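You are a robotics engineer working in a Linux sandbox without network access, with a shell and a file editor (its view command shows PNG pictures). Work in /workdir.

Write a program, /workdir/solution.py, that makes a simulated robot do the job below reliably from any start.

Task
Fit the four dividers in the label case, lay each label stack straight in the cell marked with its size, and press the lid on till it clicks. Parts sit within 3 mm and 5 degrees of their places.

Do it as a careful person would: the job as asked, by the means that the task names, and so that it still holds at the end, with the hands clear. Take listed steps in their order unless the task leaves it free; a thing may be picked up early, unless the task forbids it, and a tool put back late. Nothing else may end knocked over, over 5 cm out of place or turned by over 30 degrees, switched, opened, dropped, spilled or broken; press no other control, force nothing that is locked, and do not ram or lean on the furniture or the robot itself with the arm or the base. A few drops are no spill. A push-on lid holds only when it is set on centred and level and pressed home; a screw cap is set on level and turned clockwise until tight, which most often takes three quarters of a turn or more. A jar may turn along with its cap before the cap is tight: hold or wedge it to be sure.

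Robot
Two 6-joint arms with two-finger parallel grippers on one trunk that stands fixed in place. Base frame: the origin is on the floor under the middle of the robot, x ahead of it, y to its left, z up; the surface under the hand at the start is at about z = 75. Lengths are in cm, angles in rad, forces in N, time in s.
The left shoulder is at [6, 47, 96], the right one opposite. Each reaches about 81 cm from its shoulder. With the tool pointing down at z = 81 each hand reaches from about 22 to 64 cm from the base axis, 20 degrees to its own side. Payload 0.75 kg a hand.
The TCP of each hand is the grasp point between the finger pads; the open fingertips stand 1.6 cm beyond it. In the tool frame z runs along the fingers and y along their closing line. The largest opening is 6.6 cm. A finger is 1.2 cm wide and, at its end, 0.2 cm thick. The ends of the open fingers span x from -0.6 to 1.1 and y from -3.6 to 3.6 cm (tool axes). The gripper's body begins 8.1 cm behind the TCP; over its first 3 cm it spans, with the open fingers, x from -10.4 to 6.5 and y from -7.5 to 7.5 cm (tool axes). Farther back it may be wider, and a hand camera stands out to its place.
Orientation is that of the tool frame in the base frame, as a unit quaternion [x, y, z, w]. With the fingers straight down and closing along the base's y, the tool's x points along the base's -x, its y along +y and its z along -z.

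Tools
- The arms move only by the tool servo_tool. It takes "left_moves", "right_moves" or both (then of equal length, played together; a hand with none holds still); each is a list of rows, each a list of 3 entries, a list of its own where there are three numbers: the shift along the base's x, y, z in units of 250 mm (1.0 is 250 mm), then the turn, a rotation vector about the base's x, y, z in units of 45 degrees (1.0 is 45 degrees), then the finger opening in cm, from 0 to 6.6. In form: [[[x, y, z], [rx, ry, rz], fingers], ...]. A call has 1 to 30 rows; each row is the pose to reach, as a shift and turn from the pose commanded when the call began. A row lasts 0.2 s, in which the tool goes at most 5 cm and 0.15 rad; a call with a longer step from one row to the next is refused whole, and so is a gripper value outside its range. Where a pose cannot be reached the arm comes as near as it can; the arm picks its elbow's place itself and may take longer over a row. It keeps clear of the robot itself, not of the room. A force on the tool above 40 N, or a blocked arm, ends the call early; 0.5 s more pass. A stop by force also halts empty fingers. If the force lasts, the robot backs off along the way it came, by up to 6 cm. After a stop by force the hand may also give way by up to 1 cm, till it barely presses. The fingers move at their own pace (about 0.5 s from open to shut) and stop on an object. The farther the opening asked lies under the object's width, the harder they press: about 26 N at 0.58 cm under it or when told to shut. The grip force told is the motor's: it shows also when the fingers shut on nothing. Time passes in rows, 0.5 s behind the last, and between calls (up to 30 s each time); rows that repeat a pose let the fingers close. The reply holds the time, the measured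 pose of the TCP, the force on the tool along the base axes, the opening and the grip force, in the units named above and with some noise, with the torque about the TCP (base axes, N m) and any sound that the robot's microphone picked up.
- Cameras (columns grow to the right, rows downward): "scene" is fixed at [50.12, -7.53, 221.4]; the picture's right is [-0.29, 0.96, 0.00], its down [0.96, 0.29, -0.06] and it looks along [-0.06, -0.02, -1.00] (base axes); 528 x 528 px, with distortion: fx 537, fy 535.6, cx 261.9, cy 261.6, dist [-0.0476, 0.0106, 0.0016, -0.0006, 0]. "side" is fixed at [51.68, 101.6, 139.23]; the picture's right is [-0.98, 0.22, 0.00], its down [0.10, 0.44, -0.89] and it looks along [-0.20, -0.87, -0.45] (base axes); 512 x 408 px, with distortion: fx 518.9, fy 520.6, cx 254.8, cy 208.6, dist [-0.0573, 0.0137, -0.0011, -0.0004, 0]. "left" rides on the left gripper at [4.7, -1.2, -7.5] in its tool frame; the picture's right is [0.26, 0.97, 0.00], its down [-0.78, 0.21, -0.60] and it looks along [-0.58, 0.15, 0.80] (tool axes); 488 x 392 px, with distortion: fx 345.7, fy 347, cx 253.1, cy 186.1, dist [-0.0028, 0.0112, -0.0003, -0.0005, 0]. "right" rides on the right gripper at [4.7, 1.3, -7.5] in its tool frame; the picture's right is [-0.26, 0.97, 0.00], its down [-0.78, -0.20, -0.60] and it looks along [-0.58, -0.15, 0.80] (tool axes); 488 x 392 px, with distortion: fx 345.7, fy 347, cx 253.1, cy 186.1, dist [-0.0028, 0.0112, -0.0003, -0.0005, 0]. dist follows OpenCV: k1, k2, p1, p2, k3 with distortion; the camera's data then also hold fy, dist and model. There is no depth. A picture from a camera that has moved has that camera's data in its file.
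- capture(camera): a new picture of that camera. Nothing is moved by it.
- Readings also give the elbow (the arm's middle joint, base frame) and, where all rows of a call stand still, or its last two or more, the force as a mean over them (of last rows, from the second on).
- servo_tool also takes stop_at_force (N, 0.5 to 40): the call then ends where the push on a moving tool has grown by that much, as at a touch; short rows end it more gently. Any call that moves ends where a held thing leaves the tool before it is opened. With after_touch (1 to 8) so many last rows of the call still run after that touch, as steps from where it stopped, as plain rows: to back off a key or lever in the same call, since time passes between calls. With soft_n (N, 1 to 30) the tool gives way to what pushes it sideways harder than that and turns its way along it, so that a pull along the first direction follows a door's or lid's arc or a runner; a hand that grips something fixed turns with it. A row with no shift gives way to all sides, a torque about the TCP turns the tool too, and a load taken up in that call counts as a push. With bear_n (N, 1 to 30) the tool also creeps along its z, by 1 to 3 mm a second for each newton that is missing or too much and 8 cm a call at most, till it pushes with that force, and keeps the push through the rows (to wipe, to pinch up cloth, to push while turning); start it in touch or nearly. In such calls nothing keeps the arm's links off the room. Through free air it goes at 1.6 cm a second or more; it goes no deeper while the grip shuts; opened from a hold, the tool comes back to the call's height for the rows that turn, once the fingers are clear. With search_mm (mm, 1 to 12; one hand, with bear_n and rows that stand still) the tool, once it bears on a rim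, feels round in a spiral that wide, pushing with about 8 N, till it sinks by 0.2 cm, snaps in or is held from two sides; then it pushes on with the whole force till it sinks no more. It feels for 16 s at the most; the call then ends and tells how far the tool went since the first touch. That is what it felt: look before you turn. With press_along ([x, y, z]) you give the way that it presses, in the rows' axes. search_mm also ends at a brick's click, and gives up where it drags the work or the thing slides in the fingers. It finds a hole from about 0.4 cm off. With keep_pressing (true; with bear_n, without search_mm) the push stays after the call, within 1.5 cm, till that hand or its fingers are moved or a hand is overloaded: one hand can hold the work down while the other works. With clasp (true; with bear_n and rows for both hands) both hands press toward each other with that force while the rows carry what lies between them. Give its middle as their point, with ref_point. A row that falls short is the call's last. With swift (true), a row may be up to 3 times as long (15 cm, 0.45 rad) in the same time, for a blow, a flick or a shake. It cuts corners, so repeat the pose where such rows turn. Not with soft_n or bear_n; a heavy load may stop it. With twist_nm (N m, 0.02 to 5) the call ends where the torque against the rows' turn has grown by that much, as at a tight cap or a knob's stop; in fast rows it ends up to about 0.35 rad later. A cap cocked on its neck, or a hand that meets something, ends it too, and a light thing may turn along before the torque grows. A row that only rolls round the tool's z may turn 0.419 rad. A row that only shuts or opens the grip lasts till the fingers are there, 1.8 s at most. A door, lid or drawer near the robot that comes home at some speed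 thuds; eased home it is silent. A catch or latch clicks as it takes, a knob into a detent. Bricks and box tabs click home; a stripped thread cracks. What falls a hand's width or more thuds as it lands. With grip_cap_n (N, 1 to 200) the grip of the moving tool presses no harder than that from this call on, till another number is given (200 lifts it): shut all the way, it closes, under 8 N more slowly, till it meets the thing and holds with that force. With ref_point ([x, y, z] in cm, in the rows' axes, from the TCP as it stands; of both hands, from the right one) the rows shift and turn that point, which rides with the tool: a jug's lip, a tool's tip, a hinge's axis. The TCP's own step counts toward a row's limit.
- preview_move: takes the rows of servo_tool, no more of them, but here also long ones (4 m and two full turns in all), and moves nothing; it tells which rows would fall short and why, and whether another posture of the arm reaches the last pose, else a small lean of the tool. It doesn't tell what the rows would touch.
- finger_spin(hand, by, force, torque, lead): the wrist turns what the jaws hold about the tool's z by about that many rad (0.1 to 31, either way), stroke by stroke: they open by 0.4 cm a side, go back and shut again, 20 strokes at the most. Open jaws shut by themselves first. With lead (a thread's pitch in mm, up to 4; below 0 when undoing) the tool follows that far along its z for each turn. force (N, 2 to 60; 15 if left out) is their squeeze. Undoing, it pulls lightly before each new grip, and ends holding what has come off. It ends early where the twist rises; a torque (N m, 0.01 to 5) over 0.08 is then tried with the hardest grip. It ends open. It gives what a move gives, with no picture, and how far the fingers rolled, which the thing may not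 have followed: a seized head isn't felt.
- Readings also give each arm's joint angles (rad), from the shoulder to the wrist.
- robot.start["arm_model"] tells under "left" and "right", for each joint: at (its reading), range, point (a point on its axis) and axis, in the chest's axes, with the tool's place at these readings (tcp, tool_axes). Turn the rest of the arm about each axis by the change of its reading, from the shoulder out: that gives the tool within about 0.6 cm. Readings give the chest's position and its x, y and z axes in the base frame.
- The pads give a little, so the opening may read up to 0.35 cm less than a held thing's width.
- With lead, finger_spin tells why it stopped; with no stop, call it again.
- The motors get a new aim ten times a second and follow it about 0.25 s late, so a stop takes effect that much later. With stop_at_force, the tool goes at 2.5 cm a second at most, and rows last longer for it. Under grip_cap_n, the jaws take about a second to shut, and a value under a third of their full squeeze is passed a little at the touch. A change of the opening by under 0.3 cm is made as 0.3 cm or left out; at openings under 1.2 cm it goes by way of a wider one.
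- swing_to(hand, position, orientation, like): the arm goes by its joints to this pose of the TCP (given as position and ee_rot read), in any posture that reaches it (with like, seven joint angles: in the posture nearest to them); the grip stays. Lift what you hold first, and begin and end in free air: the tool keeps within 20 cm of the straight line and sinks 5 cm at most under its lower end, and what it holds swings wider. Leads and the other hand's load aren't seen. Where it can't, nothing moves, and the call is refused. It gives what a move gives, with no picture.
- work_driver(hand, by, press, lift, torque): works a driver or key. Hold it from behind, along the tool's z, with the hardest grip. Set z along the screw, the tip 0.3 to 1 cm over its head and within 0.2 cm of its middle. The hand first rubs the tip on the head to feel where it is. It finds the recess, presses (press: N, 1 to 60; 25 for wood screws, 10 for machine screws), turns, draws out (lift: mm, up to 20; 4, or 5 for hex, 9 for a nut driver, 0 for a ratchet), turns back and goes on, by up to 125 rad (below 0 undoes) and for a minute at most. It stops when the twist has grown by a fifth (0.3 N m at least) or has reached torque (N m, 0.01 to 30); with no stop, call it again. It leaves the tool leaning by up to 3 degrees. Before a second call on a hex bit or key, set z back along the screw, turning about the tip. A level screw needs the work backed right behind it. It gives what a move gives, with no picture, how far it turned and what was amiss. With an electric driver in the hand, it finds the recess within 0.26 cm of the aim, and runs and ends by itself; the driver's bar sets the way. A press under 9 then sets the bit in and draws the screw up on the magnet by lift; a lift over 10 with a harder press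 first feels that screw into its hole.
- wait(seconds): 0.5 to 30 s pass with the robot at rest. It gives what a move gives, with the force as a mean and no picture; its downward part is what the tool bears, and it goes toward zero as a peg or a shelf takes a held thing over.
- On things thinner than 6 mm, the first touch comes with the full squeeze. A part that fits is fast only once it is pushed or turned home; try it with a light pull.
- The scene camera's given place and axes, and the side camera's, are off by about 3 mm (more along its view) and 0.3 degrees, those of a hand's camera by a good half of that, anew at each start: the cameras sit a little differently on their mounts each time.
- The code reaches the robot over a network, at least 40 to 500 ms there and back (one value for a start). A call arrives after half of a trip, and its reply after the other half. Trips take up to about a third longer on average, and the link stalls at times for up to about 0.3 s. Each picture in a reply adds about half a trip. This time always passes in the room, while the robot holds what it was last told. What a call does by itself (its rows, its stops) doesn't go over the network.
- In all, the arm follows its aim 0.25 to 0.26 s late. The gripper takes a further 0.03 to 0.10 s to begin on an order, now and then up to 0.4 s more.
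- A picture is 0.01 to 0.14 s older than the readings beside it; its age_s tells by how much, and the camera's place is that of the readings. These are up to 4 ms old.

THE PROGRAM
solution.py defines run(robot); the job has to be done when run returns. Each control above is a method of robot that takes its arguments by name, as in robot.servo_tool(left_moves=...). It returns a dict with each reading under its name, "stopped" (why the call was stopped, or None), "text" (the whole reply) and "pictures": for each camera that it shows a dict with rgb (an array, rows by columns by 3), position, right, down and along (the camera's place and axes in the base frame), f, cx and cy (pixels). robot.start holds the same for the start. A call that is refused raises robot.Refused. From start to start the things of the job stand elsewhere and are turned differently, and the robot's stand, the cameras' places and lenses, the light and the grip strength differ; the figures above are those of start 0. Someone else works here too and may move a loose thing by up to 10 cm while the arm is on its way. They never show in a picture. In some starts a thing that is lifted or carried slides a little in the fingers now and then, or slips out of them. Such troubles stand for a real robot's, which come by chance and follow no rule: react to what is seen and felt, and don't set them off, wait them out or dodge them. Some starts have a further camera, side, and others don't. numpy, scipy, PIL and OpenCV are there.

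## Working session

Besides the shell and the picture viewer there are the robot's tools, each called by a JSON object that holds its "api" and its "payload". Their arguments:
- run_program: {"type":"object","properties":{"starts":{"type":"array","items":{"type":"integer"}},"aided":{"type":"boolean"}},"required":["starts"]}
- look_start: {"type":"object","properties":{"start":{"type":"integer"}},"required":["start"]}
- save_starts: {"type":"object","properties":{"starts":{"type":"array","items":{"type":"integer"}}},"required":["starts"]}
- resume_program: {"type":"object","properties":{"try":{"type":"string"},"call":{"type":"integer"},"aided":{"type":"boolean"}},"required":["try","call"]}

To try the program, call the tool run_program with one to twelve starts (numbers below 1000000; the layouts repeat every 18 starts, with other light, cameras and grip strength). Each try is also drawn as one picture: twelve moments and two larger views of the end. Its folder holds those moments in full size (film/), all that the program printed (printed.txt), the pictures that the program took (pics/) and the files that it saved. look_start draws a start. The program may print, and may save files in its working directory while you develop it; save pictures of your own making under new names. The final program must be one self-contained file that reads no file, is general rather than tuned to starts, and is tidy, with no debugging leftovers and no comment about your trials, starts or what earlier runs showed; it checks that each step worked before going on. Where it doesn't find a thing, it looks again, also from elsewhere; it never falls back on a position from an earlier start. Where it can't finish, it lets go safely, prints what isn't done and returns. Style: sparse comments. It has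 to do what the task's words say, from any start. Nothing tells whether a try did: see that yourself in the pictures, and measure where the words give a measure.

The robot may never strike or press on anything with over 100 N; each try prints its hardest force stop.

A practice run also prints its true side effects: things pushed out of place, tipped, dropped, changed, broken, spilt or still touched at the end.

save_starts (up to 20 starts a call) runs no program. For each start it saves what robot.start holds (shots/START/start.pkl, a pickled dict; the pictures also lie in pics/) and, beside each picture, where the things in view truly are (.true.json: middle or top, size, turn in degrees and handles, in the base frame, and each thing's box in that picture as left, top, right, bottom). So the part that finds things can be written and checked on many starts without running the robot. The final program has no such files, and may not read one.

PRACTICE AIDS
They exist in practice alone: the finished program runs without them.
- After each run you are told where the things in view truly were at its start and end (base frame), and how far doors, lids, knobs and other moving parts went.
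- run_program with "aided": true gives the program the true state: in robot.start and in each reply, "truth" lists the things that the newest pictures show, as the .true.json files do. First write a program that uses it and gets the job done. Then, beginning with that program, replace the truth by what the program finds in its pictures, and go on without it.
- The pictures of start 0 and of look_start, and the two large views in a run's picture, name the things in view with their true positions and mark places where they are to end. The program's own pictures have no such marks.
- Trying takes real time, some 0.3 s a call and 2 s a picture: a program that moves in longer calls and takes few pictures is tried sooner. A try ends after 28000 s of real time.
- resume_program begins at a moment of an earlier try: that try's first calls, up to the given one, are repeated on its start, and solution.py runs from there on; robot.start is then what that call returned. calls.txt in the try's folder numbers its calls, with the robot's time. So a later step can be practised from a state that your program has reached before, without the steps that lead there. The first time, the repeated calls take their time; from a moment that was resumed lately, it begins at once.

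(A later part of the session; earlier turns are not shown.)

View /workdir/runs/028_start3008/film.png

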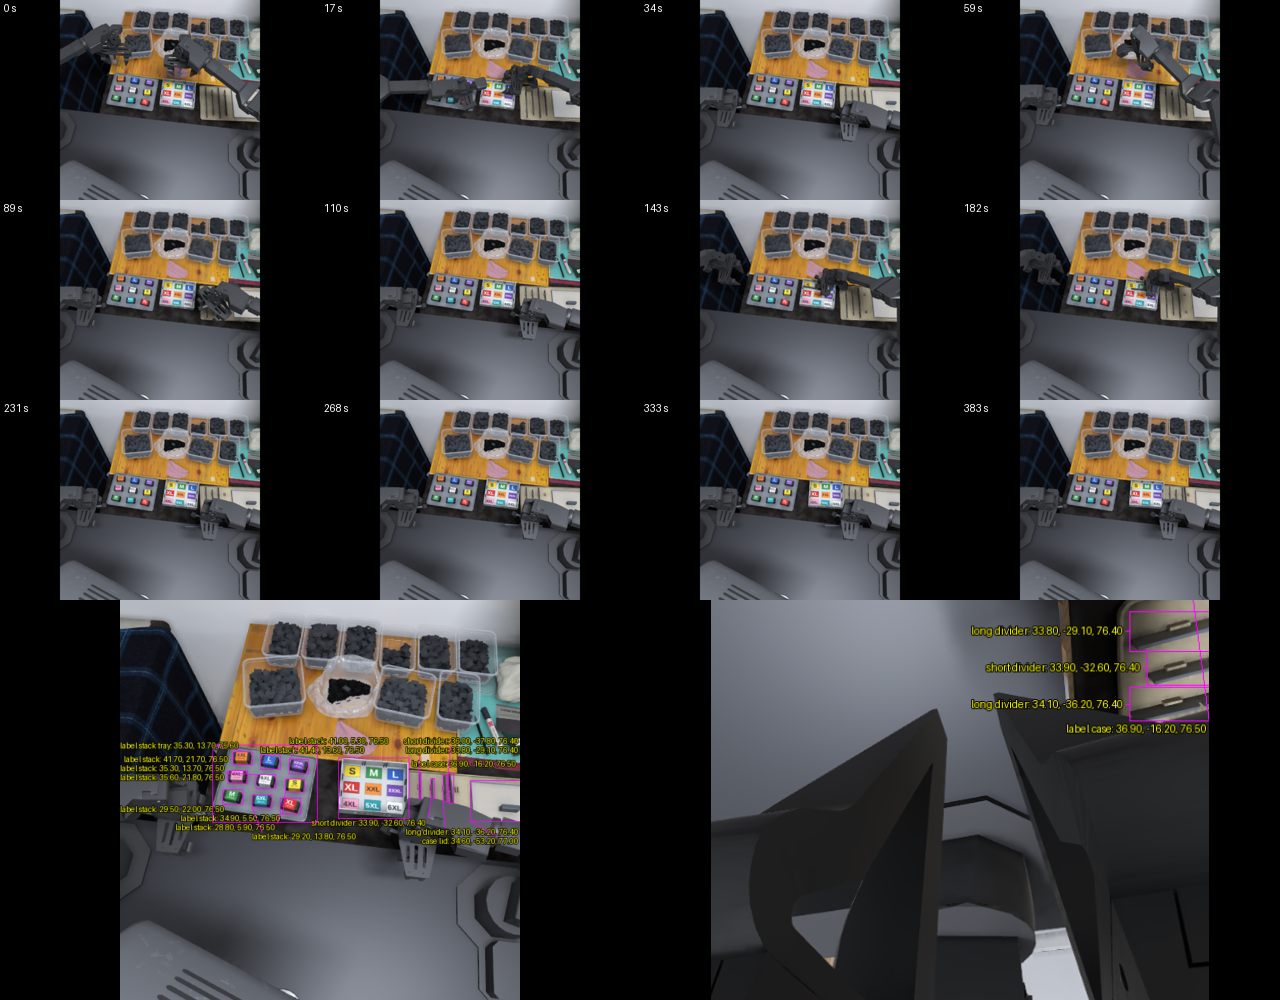

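```bash
cd /workdir && cat src/b_see.py src/c_world.py
```

```text
# ---------------------------------------------------------------- pictures

HUE = np.eye(3) - 1 / 3  # takes the lightness out of a colour, and with it the shadows


def sample(image, uv):
    grid = uv.reshape(len(uv), -1, 2).astype(np.float32)
    values = cv2.remap(image, grid, None, cv2.INTER_LINEAR, borderMode=cv2.BORDER_REPLICATE)
    return values.reshape(uv.shape[:-1] + image.shape[2:])


def tone(rgb):
    return np.log(np.asarray(rgb, np.float32) + 20)


def channels(rgb):
    """Lightness and two axes of hue."""
    return tone(rgb) @ np.float32([[0.33, 1, 0.55], [0.33, -1, 0.55], [0.33, 0, -1.1]])


def brightness(rgb):
    return tone(rgb).max(-1)


def unit(v):
    return v / (np.linalg.norm(v, axis=-1, keepdims=True) + 1e-9)


class View:
    def __init__(self, picture, camera):
        self.camera, self.rgb = camera, picture['rgb'].astype(np.float32)
        self.focal = np.array([picture['f'], picture.get('fy', picture['f'])])
        self.centre, self.dist = np.array([picture['cx'], picture['cy']]), picture.get('dist', np.zeros(5))
        self.sharp = cv2.GaussianBlur(self.rgb, (0, 0), 0.6)
        self.soft = tone(cv2.GaussianBlur(self.rgb, (0, 0), 1.2))
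        self.mask = np.zeros(self.rgb.shape[:2], np.uint8)

    def project(self, points):
        p = apply(inv(self.camera.pose), points)
        x, y = np.moveaxis(p[..., :2] / np.maximum(p[..., 2:], 0.5), -1, 0)
        r = np.minimum(x * x + y * y, 2)
        k1, k2, p1, p2, k3 = self.dist
        gain = 1 + r * (k1 + r * (k2 + r * k3))
        bent = [x * gain + 2 * p1 * x * y + p2 * (r + 2 * x * x), y * gain + p1 * (r + 2 * y * y) + 2 * p2 * x * y]
        return np.stack(bent, -1) * self.focal + self.centre

    def cover(self, T, hulls):
        for hull in hulls:
            points = apply(T, hull)
            if apply(inv(self.camera.pose), points)[:, 2].max() > 1:
                corners = cv2.convexHull(np.round(self.project(points)).astype(np.int32))
                cv2.fillConvexPoly(self.mask, corners, 1)
                cv2.polylines(self.mask, [corners], True, 1, 6)

    def free(self, uv):
        height, width = self.mask.shape
        u, v = np.moveaxis(np.round(uv).astype(int), -1, 0)
        inside = (u >= 2) & (u < width - 2) & (v >= 2) & (v < height - 2)
        return inside & (self.mask[np.clip(v, 0, height - 1), np.clip(u, 0, width - 1)] == 0)

    def find_edges(self, uv, normal, contrast, reach):
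        """Offset along the normal, and trust, of the nearest step in colour of the expected kind."""
        s = np.arange(-reach - 1.5, reach + 1.6, 0.5)
        across = np.array([-1.5, 0, 1.5])[:, None] * (normal[:, ::-1] * (-1, 1))[:, None, None]
        points = uv[:, None, None] + s[:, None, None] * normal[:, None, None] + across
        hue = contrast @ HUE
        kinds = np.stack([unit(contrast), unit(hue) * (np.linalg.norm(hue, axis=1, keepdims=True) > 40)], 2)
        level = sample(self.sharp, points).mean(2) @ kinds
        slope = (level[:, 2:] - level[:, :-2]).max(2) * self.free(points[:, 1:-1, 1])
        before, here, after, s = slope[:, :-2], slope[:, 1:-1], slope[:, 2:], s[2:-2]
        merit = (here >= before) * (here > after) * np.sqrt(np.maximum(here, 0)) * np.exp(-0.6 * (s / reach) ** 2)
        best = np.arange(len(uv)), merit.argmax(1)
        a, b, c = before[best], here[best], after[best]
        offset = s[best[1]] + 0.5 * np.clip(0.5 * (a - c) / np.minimum(a - 2 * b + c, -1e-6), -1, 1)
        return offset, (merit[best] > 0) * np.clip((b - 2.5) / 8, 0, 1)

    def match(self, uv, normal, contrast, weight, reach):
        """Scores and shifts at which the edges lie best on the picture."""
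        line = np.arange(-reach, reach + 1, 2)
        shifts = np.stack(np.meshgrid(line, line), -1).reshape(-1, 2)
        at = uv[:, None] + shifts
        step = sample(self.soft, at + 2 * normal[:, None]) - sample(self.soft, at - 2 * normal[:, None])
        merit = 0
        for got, wanted, least in ((step, contrast, 0), (step @ HUE, contrast @ HUE, 0.25)):
            size = np.linalg.norm(wanted, axis=1, keepdims=True)
            along = np.maximum((got * unit(wanted)[:, None]).sum(2), 0) * (size > least)
            alike = along / (np.linalg.norm(got, axis=2) + 0.03)
            merit = np.maximum(merit, np.minimum(along / (0.5 * size + 1e-6), 1) * alike ** 4)
        score = weight @ (merit * self.free(at)) * (1 - 0.15 * (shifts ** 2).sum(1) / reach ** 2)
        peak = score == cv2.dilate(score.reshape(len(line), -1), np.ones((5, 5))).ravel()
        return [(score[k], shifts[k]) for k in np.argsort(-score * peak)[:3] if peak[k]]


class Plan:
    """A picture from above as a map of the table at one height."""
    ORIGIN, EXTENT, SCALE = np.array([15.0, -85.0]), (62, 140), 4

    def __init__(self, view, height):
        x, y = np.indices(np.multiply(self.EXTENT, self.SCALE)) / self.SCALE + self.ORIGIN[:, None, None]
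        self.xy = np.stack([x, y], -1)
        uv = view.project(np.stack([x, y, np.full_like(x, height)], -1))
        self.rgb, self.shown = sample(view.sharp, uv), view.free(uv)

    def scores(self, sketch, yaws, look=channels):
        """For each place, how well the sketch fits there and at which yaw."""
        half = np.max([(abs(x) + w / 2, abs(y) + h / 2) for x, y, w, h, _ in sketch], 0)
        rows, cols = np.int32(half * self.SCALE)
        grid = np.moveaxis(np.mgrid[-rows:rows + 1, -cols:cols + 1], 0, -1) / self.SCALE
        padded = cv2.copyMakeBorder(look(self.rgb), rows, rows, cols, cols, cv2.BORDER_REPLICATE)
        scores = []
        for yaw in yaws:
            local = grid @ turn(Z * yaw)[:2, :2]
            image = np.ones(grid.shape[:2] + (3,)) * sketch[0][4]
            for x, y, w, h, colour in sketch:
                inside = np.clip((np.array([w, h]) / 2 - abs(local - (x, y))) * self.SCALE + 0.5, 0, 1)
                image += inside.prod(2)[..., None] * (colour - image)
            pattern = look(cv2.GaussianBlur(image, (0, 0), 0.9))
            scores.append(cv2.matchTemplate(padded, pattern, cv2.TM_CCOEFF_NORMED))
        return np.max(scores, 0) * self.shown, np.asarray(yaws)[np.argmax(scores, 0)]

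    def plain(self, size):
        """Where the ground is pale and not strongly coloured."""
        mean = cv2.blur(self.rgb, (size * self.SCALE,) * 2)
        return (mean.min(2) > 0.6 * mean.max(2)) & (mean.mean(2) > 0.5 * np.percentile(self.rgb.mean(2), 97))

    def hue(self):
        hue = cv2.blur(channels(self.rgb), (9, 7))[..., 1:]
        return hue - 0.6 * np.median(hue[(abs(hue).max(2) < 0.2) & self.plain(2)], 0)

    def banded(self):
        """Where a patch between dark ends is brighter or more coloured than the ground."""
        light = brightness(self.rgb)
        patch = cv2.blur(cv2.morphologyEx(light, cv2.MORPH_CLOSE, np.ones((4, 4))), (7, 7))
        dark = cv2.erode(cv2.blur(light, (1, 7)), np.ones((3, 5)))
        ends = np.max([np.roll(dark, 8 * s, 1) for s in SIGNS], 0)
        ground = cv2.dilate(cv2.medianBlur(np.uint8(self.rgb[..., 1]), 33), np.ones((25, 25)))
        ground = tone(np.maximum(ground, 0.45 * np.percentile(self.rgb, 98)))
        colour = np.linalg.norm(self.hue(), axis=2)
        return np.clip((patch - ends) / 0.4, 0, 1) * np.clip((patch - ground + colour - 0.05) / 0.25, 0, 1)

    def likeness(self, places, colours):
        """How near the hue at each place is to each colour, which glare may pale."""
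        got = self.hue()[tuple(np.int32((places - self.ORIGIN) * self.SCALE).T)]
        full = channels(colours)[:, None, 1:]
        strength = np.minimum(np.maximum((got * unit(full)).sum(2), 0.16), 1.1 * np.linalg.norm(full, axis=2))
        miss = np.linalg.norm(got - strength[..., None] * unit(full), axis=2)
        return 1 / (1 + (miss / (0.08 + 0.12 * strength)) ** 3)

    def inside(self, T, size):
        return (abs((self.xy - T[:2, 3]) @ T[:2, :2]) < size[:2] / 2).all(2)

    def best(self, score, yaw):
        at = np.unravel_index(score.argmax(), score.shape)
        return score[at], self.xy[at], yaw[at]

    def peaks(self, score, yaw, count, apart):
        for _ in range(count):
            peak = self.best(score, yaw)
            score = score * (np.linalg.norm(self.xy - peak[1], axis=2) > apart)
            yield peak


# ---------------------------------------------------------------- what is where

class Body:
    """A pose in a parent body, with its place in the world's filter."""

    def __init__(self, world, name, shapes=(), size=NONE, parent=None, local=None):
        self.world, self.name, self.shapes, self.parent, self.local = world, name, shapes, parent, local
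        self.size, self.length, self.width = np.array(size), max(size[:2]), min(size[:2])
        self.slot, self.play, self.source = world.enter(self), on_table(0.7, 3), None

    @property
    def pose(self):
        return self.parent.pose @ self.local if self.parent else self.local

    @property
    def loose(self):
        return self.parent in (None, self.world.table)

    @property
    def shape(self):
        """A second shape tells how the thing looks in a hand or in the case."""
        return self.shapes[0 if self.loose else -1]

    def put(self, T, sigma, parent=None):
        self.parent = parent or self.world.table
        self.local = inv(self.parent.pose) @ T
        self.world.loosen(self.slot, sigma, keep=0)

    def loosen(self, sigma):
        self.world.loosen(self.slot, sigma)

    def nudge(self, x):
        if self.local is not None:
            self.local = self.local @ twist(x[self.slot])

    def motions(self):
        """For each part of the state that moves the body: slot, centre of turning and the twist it causes."""
        T = self.pose
        return [(self.slot, T[:3, 3], np.kron(np.eye(2), T[:3, :3]))] + (self.parent.motions() if self.parent else [])


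class Sighting:
    """The edge points of some bodies that a view should show."""

    def __init__(self, view, bodies, solids):
        eye, parts = view.camera.pose, []
        for k, body in enumerate(bodies):
            shape, T = body.shape, body.pose
            to_eye = unit(apply(inv(T), eye[:3, 3]) - shape.point)
            shown = ((to_eye * shape.seen).sum(1) > 0.02) | ~shape.seen.any(1)
            shown &= ((to_eye * shape.unseen).sum(1) < 0.02) | ~shape.unseen.any(1)
            points = apply(T, shape.point)
            uv, depth = view.project(points), apply(inv(eye), points)[:, 2]
            step = 0.02 * view.focal[0] / np.maximum(depth, 1)
            along, out = (view.project(apply(T, shape.point + 0.02 * d)) - uv for d in (shape.along, shape.out))
            normal = unit(along)[:, ::-1] * (-1, 1)
            side = (out * normal).sum(1)
            shown &= (depth > 2) & view.free(uv) & (np.linalg.norm(along, axis=1) > 0.2 * step) & (abs(side) > 0.1 * step)
            shown[shown] = ~self.hidden(eye[:3, 3], points[shown], solids)
            columns = (np.full(len(uv), k), shape.point, uv, uv - 10 * out, normal * np.sign(side)[:, None],
                       shape.inner, shape.outer, shape.weight)
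            parts.append([column[shown] for column in columns])
        self.bodies = bodies
        self.owner, self.point, self.uv, self.inside, self.normal, self.inner, self.outer, self.weight = map(np.concatenate, zip(*parts))
        self.contrast = tone(self.outer) - tone(self.inner)

    @staticmethod
    def hidden(eye, points, solids):
        hit, distance = np.zeros(len(points), bool), np.linalg.norm(points - eye, axis=1)
        for T, size in solids:
            start = apply(inv(T), eye)
            ray = apply(inv(T), points) - start + 1e-9
            a, b = (-size / 2 - start) / ray, (size / 2 - start) / ray
            enter, leave = np.minimum(a, b).max(1), np.maximum(a, b).min(1)
            hit |= ((np.minimum(leave, 1) - enter) * distance > 0.08) & (leave > 0)
        return hit

    def shares(self, good):
        """The share of good points, in all and in the direction where it is least."""
        spans = [(self.normal.T * self.weight * part) @ self.normal + 0.1 * np.eye(2) for part in (1, good)]
        return np.average(good, weights=self.weight), np.linalg.eigvals(np.linalg.solve(*spans)).real.min()

    def right_hues(self, view):
        """The share of the coloured edges that have their colour inside."""
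        want, got = channels(self.inner)[:, 1:], channels(sample(view.sharp, self.inside))[:, 1:]
        strength = (want ** 2).sum(1)
        gain = np.clip((got * want).sum(1) / (strength + 1e-6), 0.3, 1.2)
        right = np.linalg.norm(got - gain[:, None] * want, axis=1) < 0.28
        coloured = (strength > 0.1) | (self.inner.min(1) > 225)
        return right[coloured].mean() if coloured.sum() > 8 else 1.0

    def points(self):
        poses = np.array([body.pose for body in self.bodies])[self.owner]
        return np.einsum('nij,nj->ni', poses[:, :3, :3], self.point) + poses[:, :3, 3]

    def jacobian(self, view, direction, size):
        """How the points move in the picture, along `direction`, with the state."""
        points = self.points()
        uv = view.project(points)
        slope = np.stack([((view.project(points + 1e-3 * e) - uv) * direction).sum(1) / 1e-3 for e in (X, Y, Z)], 1)
        H = np.zeros((len(points), size))
        for body, share in [(view.camera, -np.ones(len(uv)))] + [(b, self.owner == k) for k, b in enumerate(self.bodies)]:
            for slot, centre, motion in body.motions():
                H[:, slot] += share[:, None] * (np.c_[slope, np.cross(points - centre, slope)] @ motion)
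        return uv, H


class World:
    """A Kalman filter over the arms' errors, the cameras' mounts and the poses of all things."""

    def __init__(self):
        self.members, self.cov = [], np.zeros((0, 0))
        self.table = Body(self, 'table', local=pose())  # carries the scene camera's error
        self.table.loosen(np.array([0.7, 0.7, 0, 0, 0, 0.3 * DEG]))

    def enter(self, member):
        if member not in self.members:
            self.members.append(member)
        self.cov = np.pad(self.cov, (0, 6))
        return slice(len(self.cov) - 6, len(self.cov))

    def loosen(self, slot, sigma, keep=1.0):
        self.cov[slot] *= keep
        self.cov[:, slot] *= keep
        self.cov[slot, slot] += np.diag(np.square(sigma))

    def nudge(self, x):
        for member in self.members:
            member.nudge(x)

    def solids(self):
        return [(body.pose @ pose(centre), size) for body in self.members
                if isinstance(body, Body) and body.shapes and body.local is not None for centre, size in body.shape.boxes]

    def search(self, view, seen):
        """Guesses at where the edge points lie in the picture, within what is known of their places; the best first."""
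        few = np.linspace(0, len(seen.uv) - 1, min(len(seen.uv), 150)).astype(int)
        points, weight = seen.points(), seen.weight[few]
        middle, arm = points.mean(0), seen.uv - seen.uv.mean(0)
        H = np.stack([seen.jacobian(view, e, len(self.cov))[1] for e in np.eye(2)], 1)
        shift, radius = H.mean(0), np.sqrt((arm ** 2).sum(1).mean())
        reach = 2 * int(np.clip(1.5 * np.sqrt(np.linalg.eigvalsh(shift @ self.cov @ shift.T)[1]) + 2, 2, 40))

        def steps(flow):
            slope = np.einsum('ni,nik->k', flow, H) / (arm ** 2).sum()
            count = int(min(2.5 * np.sqrt(slope @ self.cov @ slope), 0.3) * radius / 3 + 0.5)
            return 3 / radius * np.arange(-count, count + 1)

        def trials(angles, zooms):
            for angle, zoom in itertools.product(angles, zooms):
                uv = view.project((1 + zoom) * (points - middle) @ turn(Z * angle).T + middle)
                for score, offset in view.match(uv[few], seen.normal[few], seen.contrast[few], weight, reach):
                    yield score, angle, uv + offset

        guesses = sorted(trials(steps(arm[:, ::-1] * (-1, 1)), [0]), key=lambda guess: -guess[0])
        guesses = sorted([*trials([guesses[0][1]], steps(arm)), *guesses], key=lambda guess: -guess[0])
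        distinct = []
        for score, _, uv in guesses:
            if score >= 0.6 * guesses[0][0] and all(np.linalg.norm(uv - other, axis=1).mean() > 6 for other in distinct):
                distinct.append(uv)
        return distinct[:4]

    def refine(self, view, seen, found):
        """Fits the edges from a guess. Gives the merit, the correction and the covariance, and leaves the state as it was."""
        before, size = [dict(vars(member)) for member in self.members], len(self.cov)
        x = np.zeros(size)

        def restore():
            for member, state in zip(self.members, before):
                vars(member).update(state)

        def solve(H, miss, weight):
            gain = np.eye(size) + (H.T * weight) @ H @ self.cov
            pull = np.linalg.solve(gain, (H.T * weight) @ (miss + H @ x))
            x[:] = self.cov @ pull
            restore()
            self.nudge(x)
            return gain, x @ pull

        for _ in range(2):
            (uv, across), (_, down) = (seen.jacobian(view, e, size) for e in np.eye(2))
            solve(np.r_[across, down], (found - uv).T.ravel(), 1 / len(uv))
        for reach in (6, 4, 2.5, 2):
            seen = Sighting(view, seen.bodies, self.solids())
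            if len(seen.uv) < 12:
                restore()
                return 0, x, None
            offset, trust = view.find_edges(seen.uv, seen.normal, seen.outer - seen.inner, reach)
            found = seen.uv + offset[:, None] * seen.normal
            for _ in range(3):
                uv, H = seen.jacobian(view, seen.normal, size)
                miss = ((found - uv) * seen.normal).sum(1)
                gain, surprise = solve(H, miss, trust / (1 + (3.5 * miss / reach) ** 2) ** 2)
        shares = seen.shares((abs(miss) < 1.2) & (trust > 0.1))
        hues = seen.right_hues(view)
        sound = np.greater_equal(shares, seen.bodies[0].shape.least).all() and surprise < 80 and hues > 0.45
        DEV.fit(locals())  #DEV
        restore()
        return sound * shares[0] * hues * (1 - surprise / 200), x, self.cov @ np.linalg.inv(gain)

    def fit(self, view, *bodies):
        """Corrects the state by the bodies' edges in the view, allowing for a push or a slide since they were last seen."""
        seen, best = Sighting(view, bodies, self.solids()), (0, None, None)
        if len(seen.uv) < 12:
            return False
        for play, odds in ((0.07, 1), (1, 0.7)):
            if best[0] < 0.9 * odds:
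                for body in bodies:
                    body.loosen(play * body.play)
                for found in self.search(view, seen):
                    merit, x, cov = self.refine(view, seen, found)
                    best = max(best, (odds * merit, x, cov), key=lambda result: result[0])
                    if merit > 0.8:
                        break
        merit, x, cov = best
        if merit:
            self.nudge(x)
            self.cov = (cov + cov.T) / 2
        return merit > 0


# ---------------------------------------------------------------- arms

DOWN = np.diag([-1.0, 1.0, -1.0])
TIP = np.array([0.3, 0, 1.75])
UPPER_ARM, FOREARM, HAND = np.array([5.97, 0, 29.98]), 30.0, 19.95
REACH, NEAR = 58.3, 38.5
HOUSING = [(-10.4, 0, -8.1), (0, -7.5, -8.1), (0, 7.5, -8.1)]
TRUNK = (83, 83.5, 92, 98), (22, 17.7, 14.7, 0)  # heights, and how far ahead the housing has to stay there


def hand(tip, heading, tilt, lean=0.0):
    """Tool pose with the fingertips at `tip` and the wrist leaning by `tilt` toward `heading` and by `lean` to its left."""
    R = turn(Z * heading * DEG) @ turn(-X * lean * DEG) @ turn(Y * tilt * DEG) @ DOWN
    return pose(tip - R @ TIP, R)


class Arm:
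    """Moves the true tool, as the filter knows it, and makes up for the joints' dead bands."""
    DEAD_BAND = np.array([3.0, 14.0, 6.5, 2.0, 3.0, 2.0]) / 1000
    COMPLIANCE = 4.5e-5
    WOBBLE = spread(0.07, 0.25)

    def __init__(self, robot, world, name):
        self.robot, self.world, self.name, self.side = robot, world, name, 1 if name == 'left' else -1
        self.shoulder = np.array([6.0, 47.0 * self.side, 96.0])
        self.offset, self.wobble, self.slack = np.zeros((3, 6))
        self.offset_slot, self.wobble_slot = world.enter(self), world.enter(self)
        world.loosen(self.offset_slot, np.array([1.2, 1.0, 1.2, 3.0, 1.5, 2.5]) * DEG)
        world.loosen(self.wobble_slot, self.WOBBLE)
        along = unit(np.array([-0.5765, 0.1533 * self.side, 0.8025]))
        right = unit(np.cross(along, Z))
        mount = pose((4.7, -1.25 * self.side, -7.5), np.c_[right, np.cross(along, right), along])
        self.camera = Body(world, 'camera', parent=self, local=mount)
        self.camera.loosen(spread(0.17, 0.15))
        self.fingers, self.fingers_seen = Body(world, 'fingers', parent=self, local=pose()), 0
        self.fingers.play = np.zeros(6)
        self.read(robot.start)
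        self.aim, self.opening, self.load = self.forward(self.q)[0], 6.6, None

    def forward(self, q):
        """Tool pose and Jacobian at these joint angles."""
        R, p, axes = np.eye(3), self.shoulder, []
        roll = -self.side * Z
        for angle, axis, link in zip(q, (roll, Y, Y, roll, Y, roll), (NONE, UPPER_ARM, FOREARM * Z, NONE, NONE, HAND * Z)):
            axes.append((p, R @ axis))
            R = R @ cv2.Rodrigues(axis * angle)[0]
            p = p + R @ link
        at, axis = np.swapaxes(axes, 0, 1)
        return pose(p, R), np.c_[np.cross(axis, p - at), axis].T

    def joints(self, T):
        """Joint angles for a tool pose, elbow up."""
        x, y, z = apply(T, -HAND * Z) - self.shoulder
        upper, span = np.linalg.norm(UPPER_ARM), np.linalg.norm((x, y, z))
        bend = np.arccos(np.clip((span ** 2 - upper ** 2 - FOREARM ** 2) / (2 * upper * FOREARM), -1, 1))
        pitch = np.arctan2(np.hypot(x, y), z) - np.arctan2(FOREARM * np.sin(bend), upper + FOREARM * np.cos(bend))
        bearing, kink = np.arctan2(y, x), np.arctan2(UPPER_ARM[0], UPPER_ARM[2])
        wrist = (turn(Z * bearing) @ turn(Y * (pitch + bend))).T @ T[:3, :3]
        a, b, c = Rotation.from_matrix(wrist).as_euler('ZYZ')
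        return np.array([-self.side * bearing, pitch - kink, bend + kink, -self.side * a, b, -self.side * c])

    def stretch(self, T):
        """Distance of the wrist from the shoulder."""
        return np.linalg.norm(apply(T, -HAND * Z) - self.shoulder)

    def reaches(self, T, margin=0.0):
        q, (x, _, z) = self.joints(T) - self.offset, apply(T, HOUSING).T
        if self.stretch(T) > REACH - margin or (x < np.interp(z - 0.3 * margin, *TRUNK) + margin).any():
            return False
        return q[1] < 1.15 and 0.25 < q[4] < 2.1 and abs(q[5]) < 2.95 - 0.05 * margin

    def within_reach(self, T):
        """T, drawn toward the shoulder as far as need be."""
        toward = unit((self.shoulder - apply(T, -HAND * Z)) * (1, 1, 0))
        return pose(toward * 1.03 * max(0, self.stretch(T) - REACH + 0.3)) @ T

    def read(self, reply):
        told = pose(reply[self.name + '_position'], Rotation.from_quat(reply[self.name + '_ee_rot']).as_matrix())
        self.q = self.joints(told)
        self.gap, self.force = reply[self.name + '_finger_gap'], np.array(reply[self.name + '_force'])
        self.nudge(np.zeros(len(self.world.cov)))

    def nudge(self, x):
        self.offset, self.wobble = self.offset + x[self.offset_slot], self.wobble + x[self.wobble_slot]
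        T, self.jacobian = self.forward(self.q + self.offset)
        self.pose = shifted(T, self.wobble)

    def motions(self):
        return [(self.offset_slot, self.pose[:3, 3], self.jacobian), (self.wobble_slot, self.pose[:3, 3], np.eye(6))]

    def plan(self, targets, pace):
        """Poses to command on the way through the targets: straight over short ways, by the joints over long ones."""
        way = diff(targets[-1], self.pose)
        keep = np.exp(-np.linalg.norm(way[:3]) / 10 - np.linalg.norm(way[3:]) / 0.4)
        self.world.loosen(self.wobble_slot, self.WOBBLE * np.sqrt(1.03 - keep ** 2), keep)
        self.wobble = self.wobble * keep
        path = [self.q + self.offset]
        for target in targets:
            first, last = path[-1], self.joints(shifted(target, -self.wobble))
            start = self.forward(first)[0]
            way = diff(self.forward(last)[0], start)
            angle = max(np.linalg.norm(way[3:]), abs(last - first)[5] - abs(last - first)[3])
            count = int(1.2 * max(np.linalg.norm(way[:3]) / pace, angle / min(0.135, pace / 8))) + 1
            straight = np.linalg.norm(way[:2]) < 6 and angle < 0.5
            for f in np.interp(np.arange(1, count + 1) / count, (0, 0.7, 1), (0, 0.84, 1)):
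                path.append(self.joints(shifted(start, way * f)) if straight else first + (last - first) * f)
        aims = [self.aim]
        for before, after in zip(path, path[1:]):
            slack, self.slack = self.slack, np.clip(self.slack + (after - before) / 0.001, -1, 1)
            reverses = pace < 2.5 and (self.DEAD_BAND * abs(self.slack - slack)).max() > 0.01
            for q in (before, after) if reverses else (after,):
                way = diff(self.forward(q - self.offset + self.DEAD_BAND * self.slack)[0], aims[-1])
                count = int(max(np.linalg.norm(way[:3]) / 4.95, np.linalg.norm(way[3:]) / 0.149)) + 1
                aims += [shifted(aims[-1], way * (k + 1) / count) for k in range(count)]
        return aims[1:]

    def harder(self, force):
        """The command that makes the tool, where it is, press down harder by this force."""
        return self.forward(self.joints(self.aim) - self.COMPLIANCE * force * self.jacobian[2])[0]

    def swivel(self, way):
        """The command that shifts the tool sideways and turns it about the upright by the wrist alone."""
        step = np.r_[NONE, np.linalg.solve(self.jacobian[[0, 1, 5], 3:], way[[0, 1, 5]])]
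        slack, self.slack = self.slack, np.clip(self.slack + step / 0.001, -1, 1)
        return self.forward(self.joints(self.aim) + step + self.DEAD_BAND * (self.slack - slack))[0]

    def row(self, aim):
        way = diff(aim, self.aim)
        return [list(way[:3] / 25), list(way[3:] / (np.pi / 4)), self.opening]

    def anchor(self, gain):
        """In free air, the arm's rest shows where its command lies."""
        self.aim = shifted(self.aim, gain * diff(self.forward(self.q + self.DEAD_BAND * self.slack)[0], self.aim))
```

```bash
cd /workdir && cat src/d_job.py
```

```text
# ---------------------------------------------------------------- the job

class Job:
    def __init__(self, robot):
        self.robot, self.world = robot, World()
        self.left, self.right = self.arms = [Arm(robot, self.world, name) for name in ('left', 'right')]
        scene = robot.start['pictures']['scene']
        mount = pose(scene['position'], np.c_[scene['right'], scene['down'], scene['along']])
        self.scene = Body(self.world, 'camera', parent=self.world.table, local=mount)
        self.case = Body(self.world, 'case', [case_shape()], (WALL, CASE[1]))
        self.lid = Body(self.world, 'lid', [lid_shape(BEIGE), lid_shape(DARK)], HANDLE)
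        self.stacks = [Body(self.world, size, [stack_shape(colour), band_shape(colour)], STACK)
                       for size, (colour, _) in SIZES.items()]
        self.dividers = [Body(self.world, name, [divider_shape(length)], (length, THICK))
                         for name, length in (('long divider', LONG), ('short divider', SHORT)) * 2]
        self.todo = self.dividers[::2] + self.dividers[1::2] + self.stacks + [self.lid]
        self.rack = self.tray = self.relay = self.doubted = None
        self.snapped = self.cramped = False

    # ---- moving

    def play(self, aims, pause=0, **options):
        """Commands each arm's list of poses; tells why it stopped early, if it did."""
        count = max(map(len, aims.values())) + pause
        aims = {arm: rows + rows[-1:] * (count - len(rows)) for arm, rows in aims.items()}
        for first in range(0, count, 30):
            moves = {arm.name + '_moves': [arm.row(aim) for aim in rows[first:first + 30]] for arm, rows in aims.items()}
            reply = self.robot.servo_tool(**moves, **options)
            self.snapped |= 'snap' in reply['text'] or 'click' in reply['text']
            DEV.reply = reply  #DEV
            for arm in self.arms:
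                arm.read(reply)
            for arm, rows in aims.items():
                arm.aim = rows[first:first + 30][-1]
            if reply['stopped']:
                for arm in aims:
                    arm.anchor(1.0)
                return reply['stopped']

    def move(self, ways, pace=4.2, touching=False, **options):
        """Takes each arm through its list of tool poses."""
        aims = {arm: arm.plan(targets, pace) if targets else [arm.aim] for arm, targets in ways.items()}
        stopped = self.play(aims, **options)
        DEV.move(locals())  #DEV
        for arm in self.arms:
            if arm.load and arm.gap < 0.4 * arm.load.width:
                thing, arm.load = arm.load, None
                thing.put(thing.pose, thing.play)
                thing.play = on_table(0.7, 3)
                raise Trouble('it left the fingers')
        if stopped:
            raise Trouble(stopped)
        if not touching:
            for arm in ways:
                arm.anchor(1.0 if len(aims[arm]) > 3 else 0.6)

    def go(self, arm, *targets, **options):
        self.move({arm: targets}, **options)

    def press(self, arm, force):
        """Bears down in steps till the arm feels this force or something snaps home."""
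        for _ in range(4 + int(force / 3)):
            lack = force - np.linalg.norm(arm.force)
            if lack < 1.5 or self.snapped or self.play({arm: [arm.harder(min(0.8 * lack, 4))]}, pause=1):
                break
            DEV.say('  press', arm.force, arm.pose[:3, 3], self.snapped)  #DEV

    def bear(self, arm, force):
        self.play({arm: [arm.harder(share * force) for share in (0.4, 0.7, 1)]}, pause=1)

    def settle(self, arm, target, shift, angle, tries=3):
        """Corrects the tool's pose till it lies within these limits, given along and across the fingers and in height."""
        level = turn(Z * yaw_of(target))
        for _ in range(tries):
            miss = diff(target, arm.pose)
            if (abs(miss[:3] @ level) < shift).all() and np.linalg.norm(miss[3:]) < angle * DEG:
                break
            self.go(arm, target, pace=2.0)

    def trim(self, arm, target, axes=(X, Y), tries=6):
        """Lines the tool up along these of its axes and in yaw with the wrist, whose joints have the least play."""
        level = np.array(axes) @ turn(Z * yaw_of(target)).T
        for _ in range(tries):
            miss = diff(target, arm.pose)
            miss[:3] = np.clip(level @ miss[:3], -0.4, 0.4) @ level
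            if np.linalg.norm(miss[:3]) + 8 * abs(miss[5]) < 0.09:
                break
            self.play({arm: [arm.swivel(0.85 * miss)]}, pause=1)
        DEV.say('    trim', _, level @ diff(target, arm.pose)[:3], diff(target, arm.pose)[5] / DEG)  #DEV

    def grip(self, arm, opening, **options):
        arm.opening = opening
        self.go(arm, touching=True, pause=1, **options)

    def lift(self, arm, height=3.0, pace=1.0):
        self.go(arm, arm.within_reach(raised(arm.pose, height)), pace=pace)

    def over(self, arm, target, height=TABLE + 11):
        """A way to the target that crosses the things at a safe height."""
        if np.linalg.norm(diff(target, arm.pose)[:2]) < 2:
            return [target]
        return [arm.within_reach(raised(T, height - T[2, 3])) for T in (arm.pose, target) if T[2, 3] < height - 0.5] + [target]

    def aside(self, arm):
        """A waiting pose clear of the other arm's work."""
        return hand((34, self.case.pose[1, 3] + 9 + 30 * arm.side, 90), 90 * arm.side, 20)

    def approach(self, arm, target):
        other = self.right if arm is self.left else self.left
        self.move({arm: self.over(arm, arm.within_reach(target)), other: self.over(other, self.aside(other))})

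    def park(self):
        self.move({arm: self.over(arm, hand((12, 22 * arm.side, 98), 90 * arm.side, 0), TABLE + 18) for arm in self.arms})

    # ---- looking

    def view(self, arm):
        view = View(self.robot.capture(camera=arm.name)['pictures'][arm.name], arm.camera)
        if arm.gap > 6 and arm.fingers_seen < 3:
            arm.fingers.shapes = [fingers_shape(arm.gap)]
            arm.fingers_seen += self.world.fit(view, arm.fingers)
        for other in self.arms:
            view.cover(other.pose, finger_hulls(other.gap) + (BODY_HULLS if other is not arm else []))
        return view

    def sight(self, arm, thing):
        """Measures a thing with this hand's camera; gives the view."""
        view, bodies = self.view(arm), self.kin(thing) if thing in self.dividers else [thing]
        self.doubted = None if self.world.fit(view, *bodies) else thing
        if self.doubted:
            raise Trouble(f'the {thing.name} is not where it was')
        return view

    def aim_camera(self, arm, point, bearing, elevation, distance):
        """Tool pose whose camera sees the point from that side, just ahead of the open fingers."""
        away = turn(Z * bearing * DEG) @ turn(-Y * elevation * DEG) @ X
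        right = turn(Z * bearing * DEG) @ -Y
        R = np.c_[right, np.cross(-away, right), -away] @ turn(-X * 7 * DEG)
        return arm.within_reach(pose(point + distance * away, R) @ inv(arm.camera.local))

    def watch_pose(self, bearing):
        return self.aim_camera(self.left, apply(self.case.pose, 2 * Z), bearing, 38, 30)

    def kin(self, thing):
        """The loose things of the same kind."""
        kind = next((group for group in (self.dividers, self.stacks) if thing in group), [thing])
        return [body for body in kind if body.loose]

    def overview(self, place=None, elevation=80):
        """A picture from above: the scene camera's, or a hand's from over a place."""
        self.park()
        if place is None:
            return View(self.robot.capture(camera='scene')['pictures']['scene'], self.scene)
        arm = self.left if place[1] > 0 else self.right
        self.go(arm, self.aim_camera(arm, place, 90 * arm.side, elevation, 38))
        return self.view(arm)

    def overviews(self, missing, closer):
        if not closer:
            yield self.overview()
        for elevation in (88, 70):
            known = [body.pose[:3, 3] for body in self.kin(missing[0]) if body.local is not None]
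            if known:
                yield self.overview(np.mean(known, 0), elevation)
        yield self.overview()
        for y in (15, -10, -40):
            yield self.overview(np.array([42, y, TABLE]))

    def survey(self, bodies, closer=False):
        """Finds things anew, looking from elsewhere for those that do not show."""
        missing = list(bodies)
        for view in self.overviews(missing, closer):
            for find in (self.find_case, self.find_dividers, self.find_lid, self.find_stacks):
                for body in find(view, missing):
                    missing.remove(body)
            if not missing:
                return
        raise Trouble('not found: ' + ', '.join(body.name for body in missing))

    def floor(self, xy):
        """Height of the ground at a place."""
        for T, size in ((self.rack, RACK), (self.tray, TRAY)):
            if T is not None and (abs((xy - T[:2, 3]) @ T[:2, :2]) < size / 2).all():
                return TRAY_FLOOR
        return TABLE

    def find_case(self, view, wanted):
        if self.case not in wanted:
            return []
        sketch = list(self.case.shape.sketch)
        contents = [thing for thing in self.dividers + self.stacks if thing.parent is self.case]
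        for thing in contents:
            sketch.append((*thing.local[:2, 3], *abs(thing.local[:2, :2]) @ thing.size[:2], DARK))
            if thing in self.stacks:
                sketch.append((*thing.local[:2, 3], STACK[0], BAND, SIZES[thing.name][0]))
        plan = Plan(view, TABLE + CASE_FLOOR + HIGH * len(contents) / 13)
        scores, turns = plan.scores(sketch, YAWS)
        if self.case.local is not None:
            scores *= np.linalg.norm(plan.xy - self.case.pose[:2, 3], axis=2) < 16
        score, xy, yaw = plan.best(scores, turns)
        DEV.say('case', score, xy, yaw / DEG)  #DEV
        if score < 0.4:
            return []
        self.case.put(flat(*xy, TABLE, yaw), on_table(0.3, 2))
        return [self.case]

    def find_lid(self, view, wanted):
        if self.lid not in wanted or self.rack is None:
            return []
        plan = Plan(view, TRAY_FLOOR + HANDLE[2] - 0.5)
        scores, turns = plan.scores(self.lid.shape.sketch, YAWS)
        score, xy, yaw = plan.best(scores * plan.plain(10), turns)
        DEV.say('lid', score, xy, yaw / DEG)  #DEV
        if score < 0.5:
            return []
        self.lid.put(flat(*xy, self.floor(xy), yaw), on_table(0.45, 3))
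        return [self.lid]

    def find_dividers(self, view, wanted):
        slots = {divider: RACK[1] / 2 - (k + 1) * RACK_PITCH for k, divider in enumerate(self.dividers) if divider in wanted}
        if not slots:
            return []
        plan = Plan(view, TRAY_FLOOR + 0.5 * HIGH)
        sketch = [(0, 0, *(RACK + 3), DARK), (0, 0, *RACK, BEIGE)] + [(0, y, SHORT, 0.4, GREY) for y in slots.values()]
        score, xy, yaw = plan.best(*plan.scores(sketch, YAWS / 2))
        DEV.say('rack', score, xy, yaw / DEG)  #DEV
        if score < 0.4:
            return []
        self.rack = flat(*xy, TRAY_FLOOR, yaw)
        for divider, y in slots.items():
            divider.put(self.rack @ pose(y * Y), on_table(0.4, 2.5))
        return list(slots)

    def find_stacks(self, view, wanted):
        stacks = [stack for stack in self.stacks if stack in wanted]
        if not stacks:
            return []
        plan = Plan(view, TRAY_FLOOR + STACK[2] - 0.2)
        scores, turns = plan.scores(stacks[0].shape.sketch, YAWS[::2], brightness)
        scores *= plan.banded() * ~plan.inside(self.case.pose, CASE)
        for stack in self.stacks:
            if stack.loose and stack not in stacks:
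                scores *= ~plan.inside(stack.pose, 1.5 * STACK)
        fits, places, yaws = map(np.array, zip(*plan.peaks(scores, turns, 60, 2.6)))
        merit = fits * plan.likeness(places, [SIZES[stack.name][0] for stack in stacks])
        merit *= merit > 0.2
        if self.tray is None:
            if merit.any(1).mean() < 0.5:
                return []
            self.tray = flat(*np.median(places[merit.argmax(1)[merit.any(1)]], 0), TRAY_FLOOR)
        merit *= np.linalg.norm(places - self.tray[:2, 3], axis=1) < 24
        for row, stack in zip(merit, stacks):
            if stack.local is not None:
                row[np.linalg.norm(places - stack.pose[:2, 3], axis=1) < 2] *= 0.4 if stack is self.doubted else 2.5
        found = {stacks[k]: n for k, n in zip(*linear_sum_assignment(merit, maximize=True)) if merit[k, n]}
        if len(found) < len(stacks):  # a missing band may be one that glare has made look pale
            found = {stack: n for stack, n in found.items() if min(SIZES[stack.name][0]) < 150}
        for stack, n in found.items():
            stack.put(flat(*places[n], self.floor(places[n]), yaws[n]), on_table(0.4, 5))
            DEV.say(stack.name, merit[stacks.index(stack), n], places[n], yaws[n] / DEG)  #DEV
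        return list(found)

    def calibrate(self, case):
        """Learns the arms' errors from the case, seen from two sides."""
        seen = []
        for near, heading, tilt, bearing in (((0, -1, 12), -90, 33, 125), ((-6, -2, 8), -35, 10, 90)):
            above = self.right.within_reach(hand(case.pose[:3, 3] + near, heading, tilt))
            self.move({self.right: [above], self.left: [self.watch_pose(bearing)]})
            seen.append([self.world.fit(self.view(arm), case) for arm in (self.right, self.left)])
        if not np.any(seen, 0).all():
            raise Trouble('it is not in sight')
```

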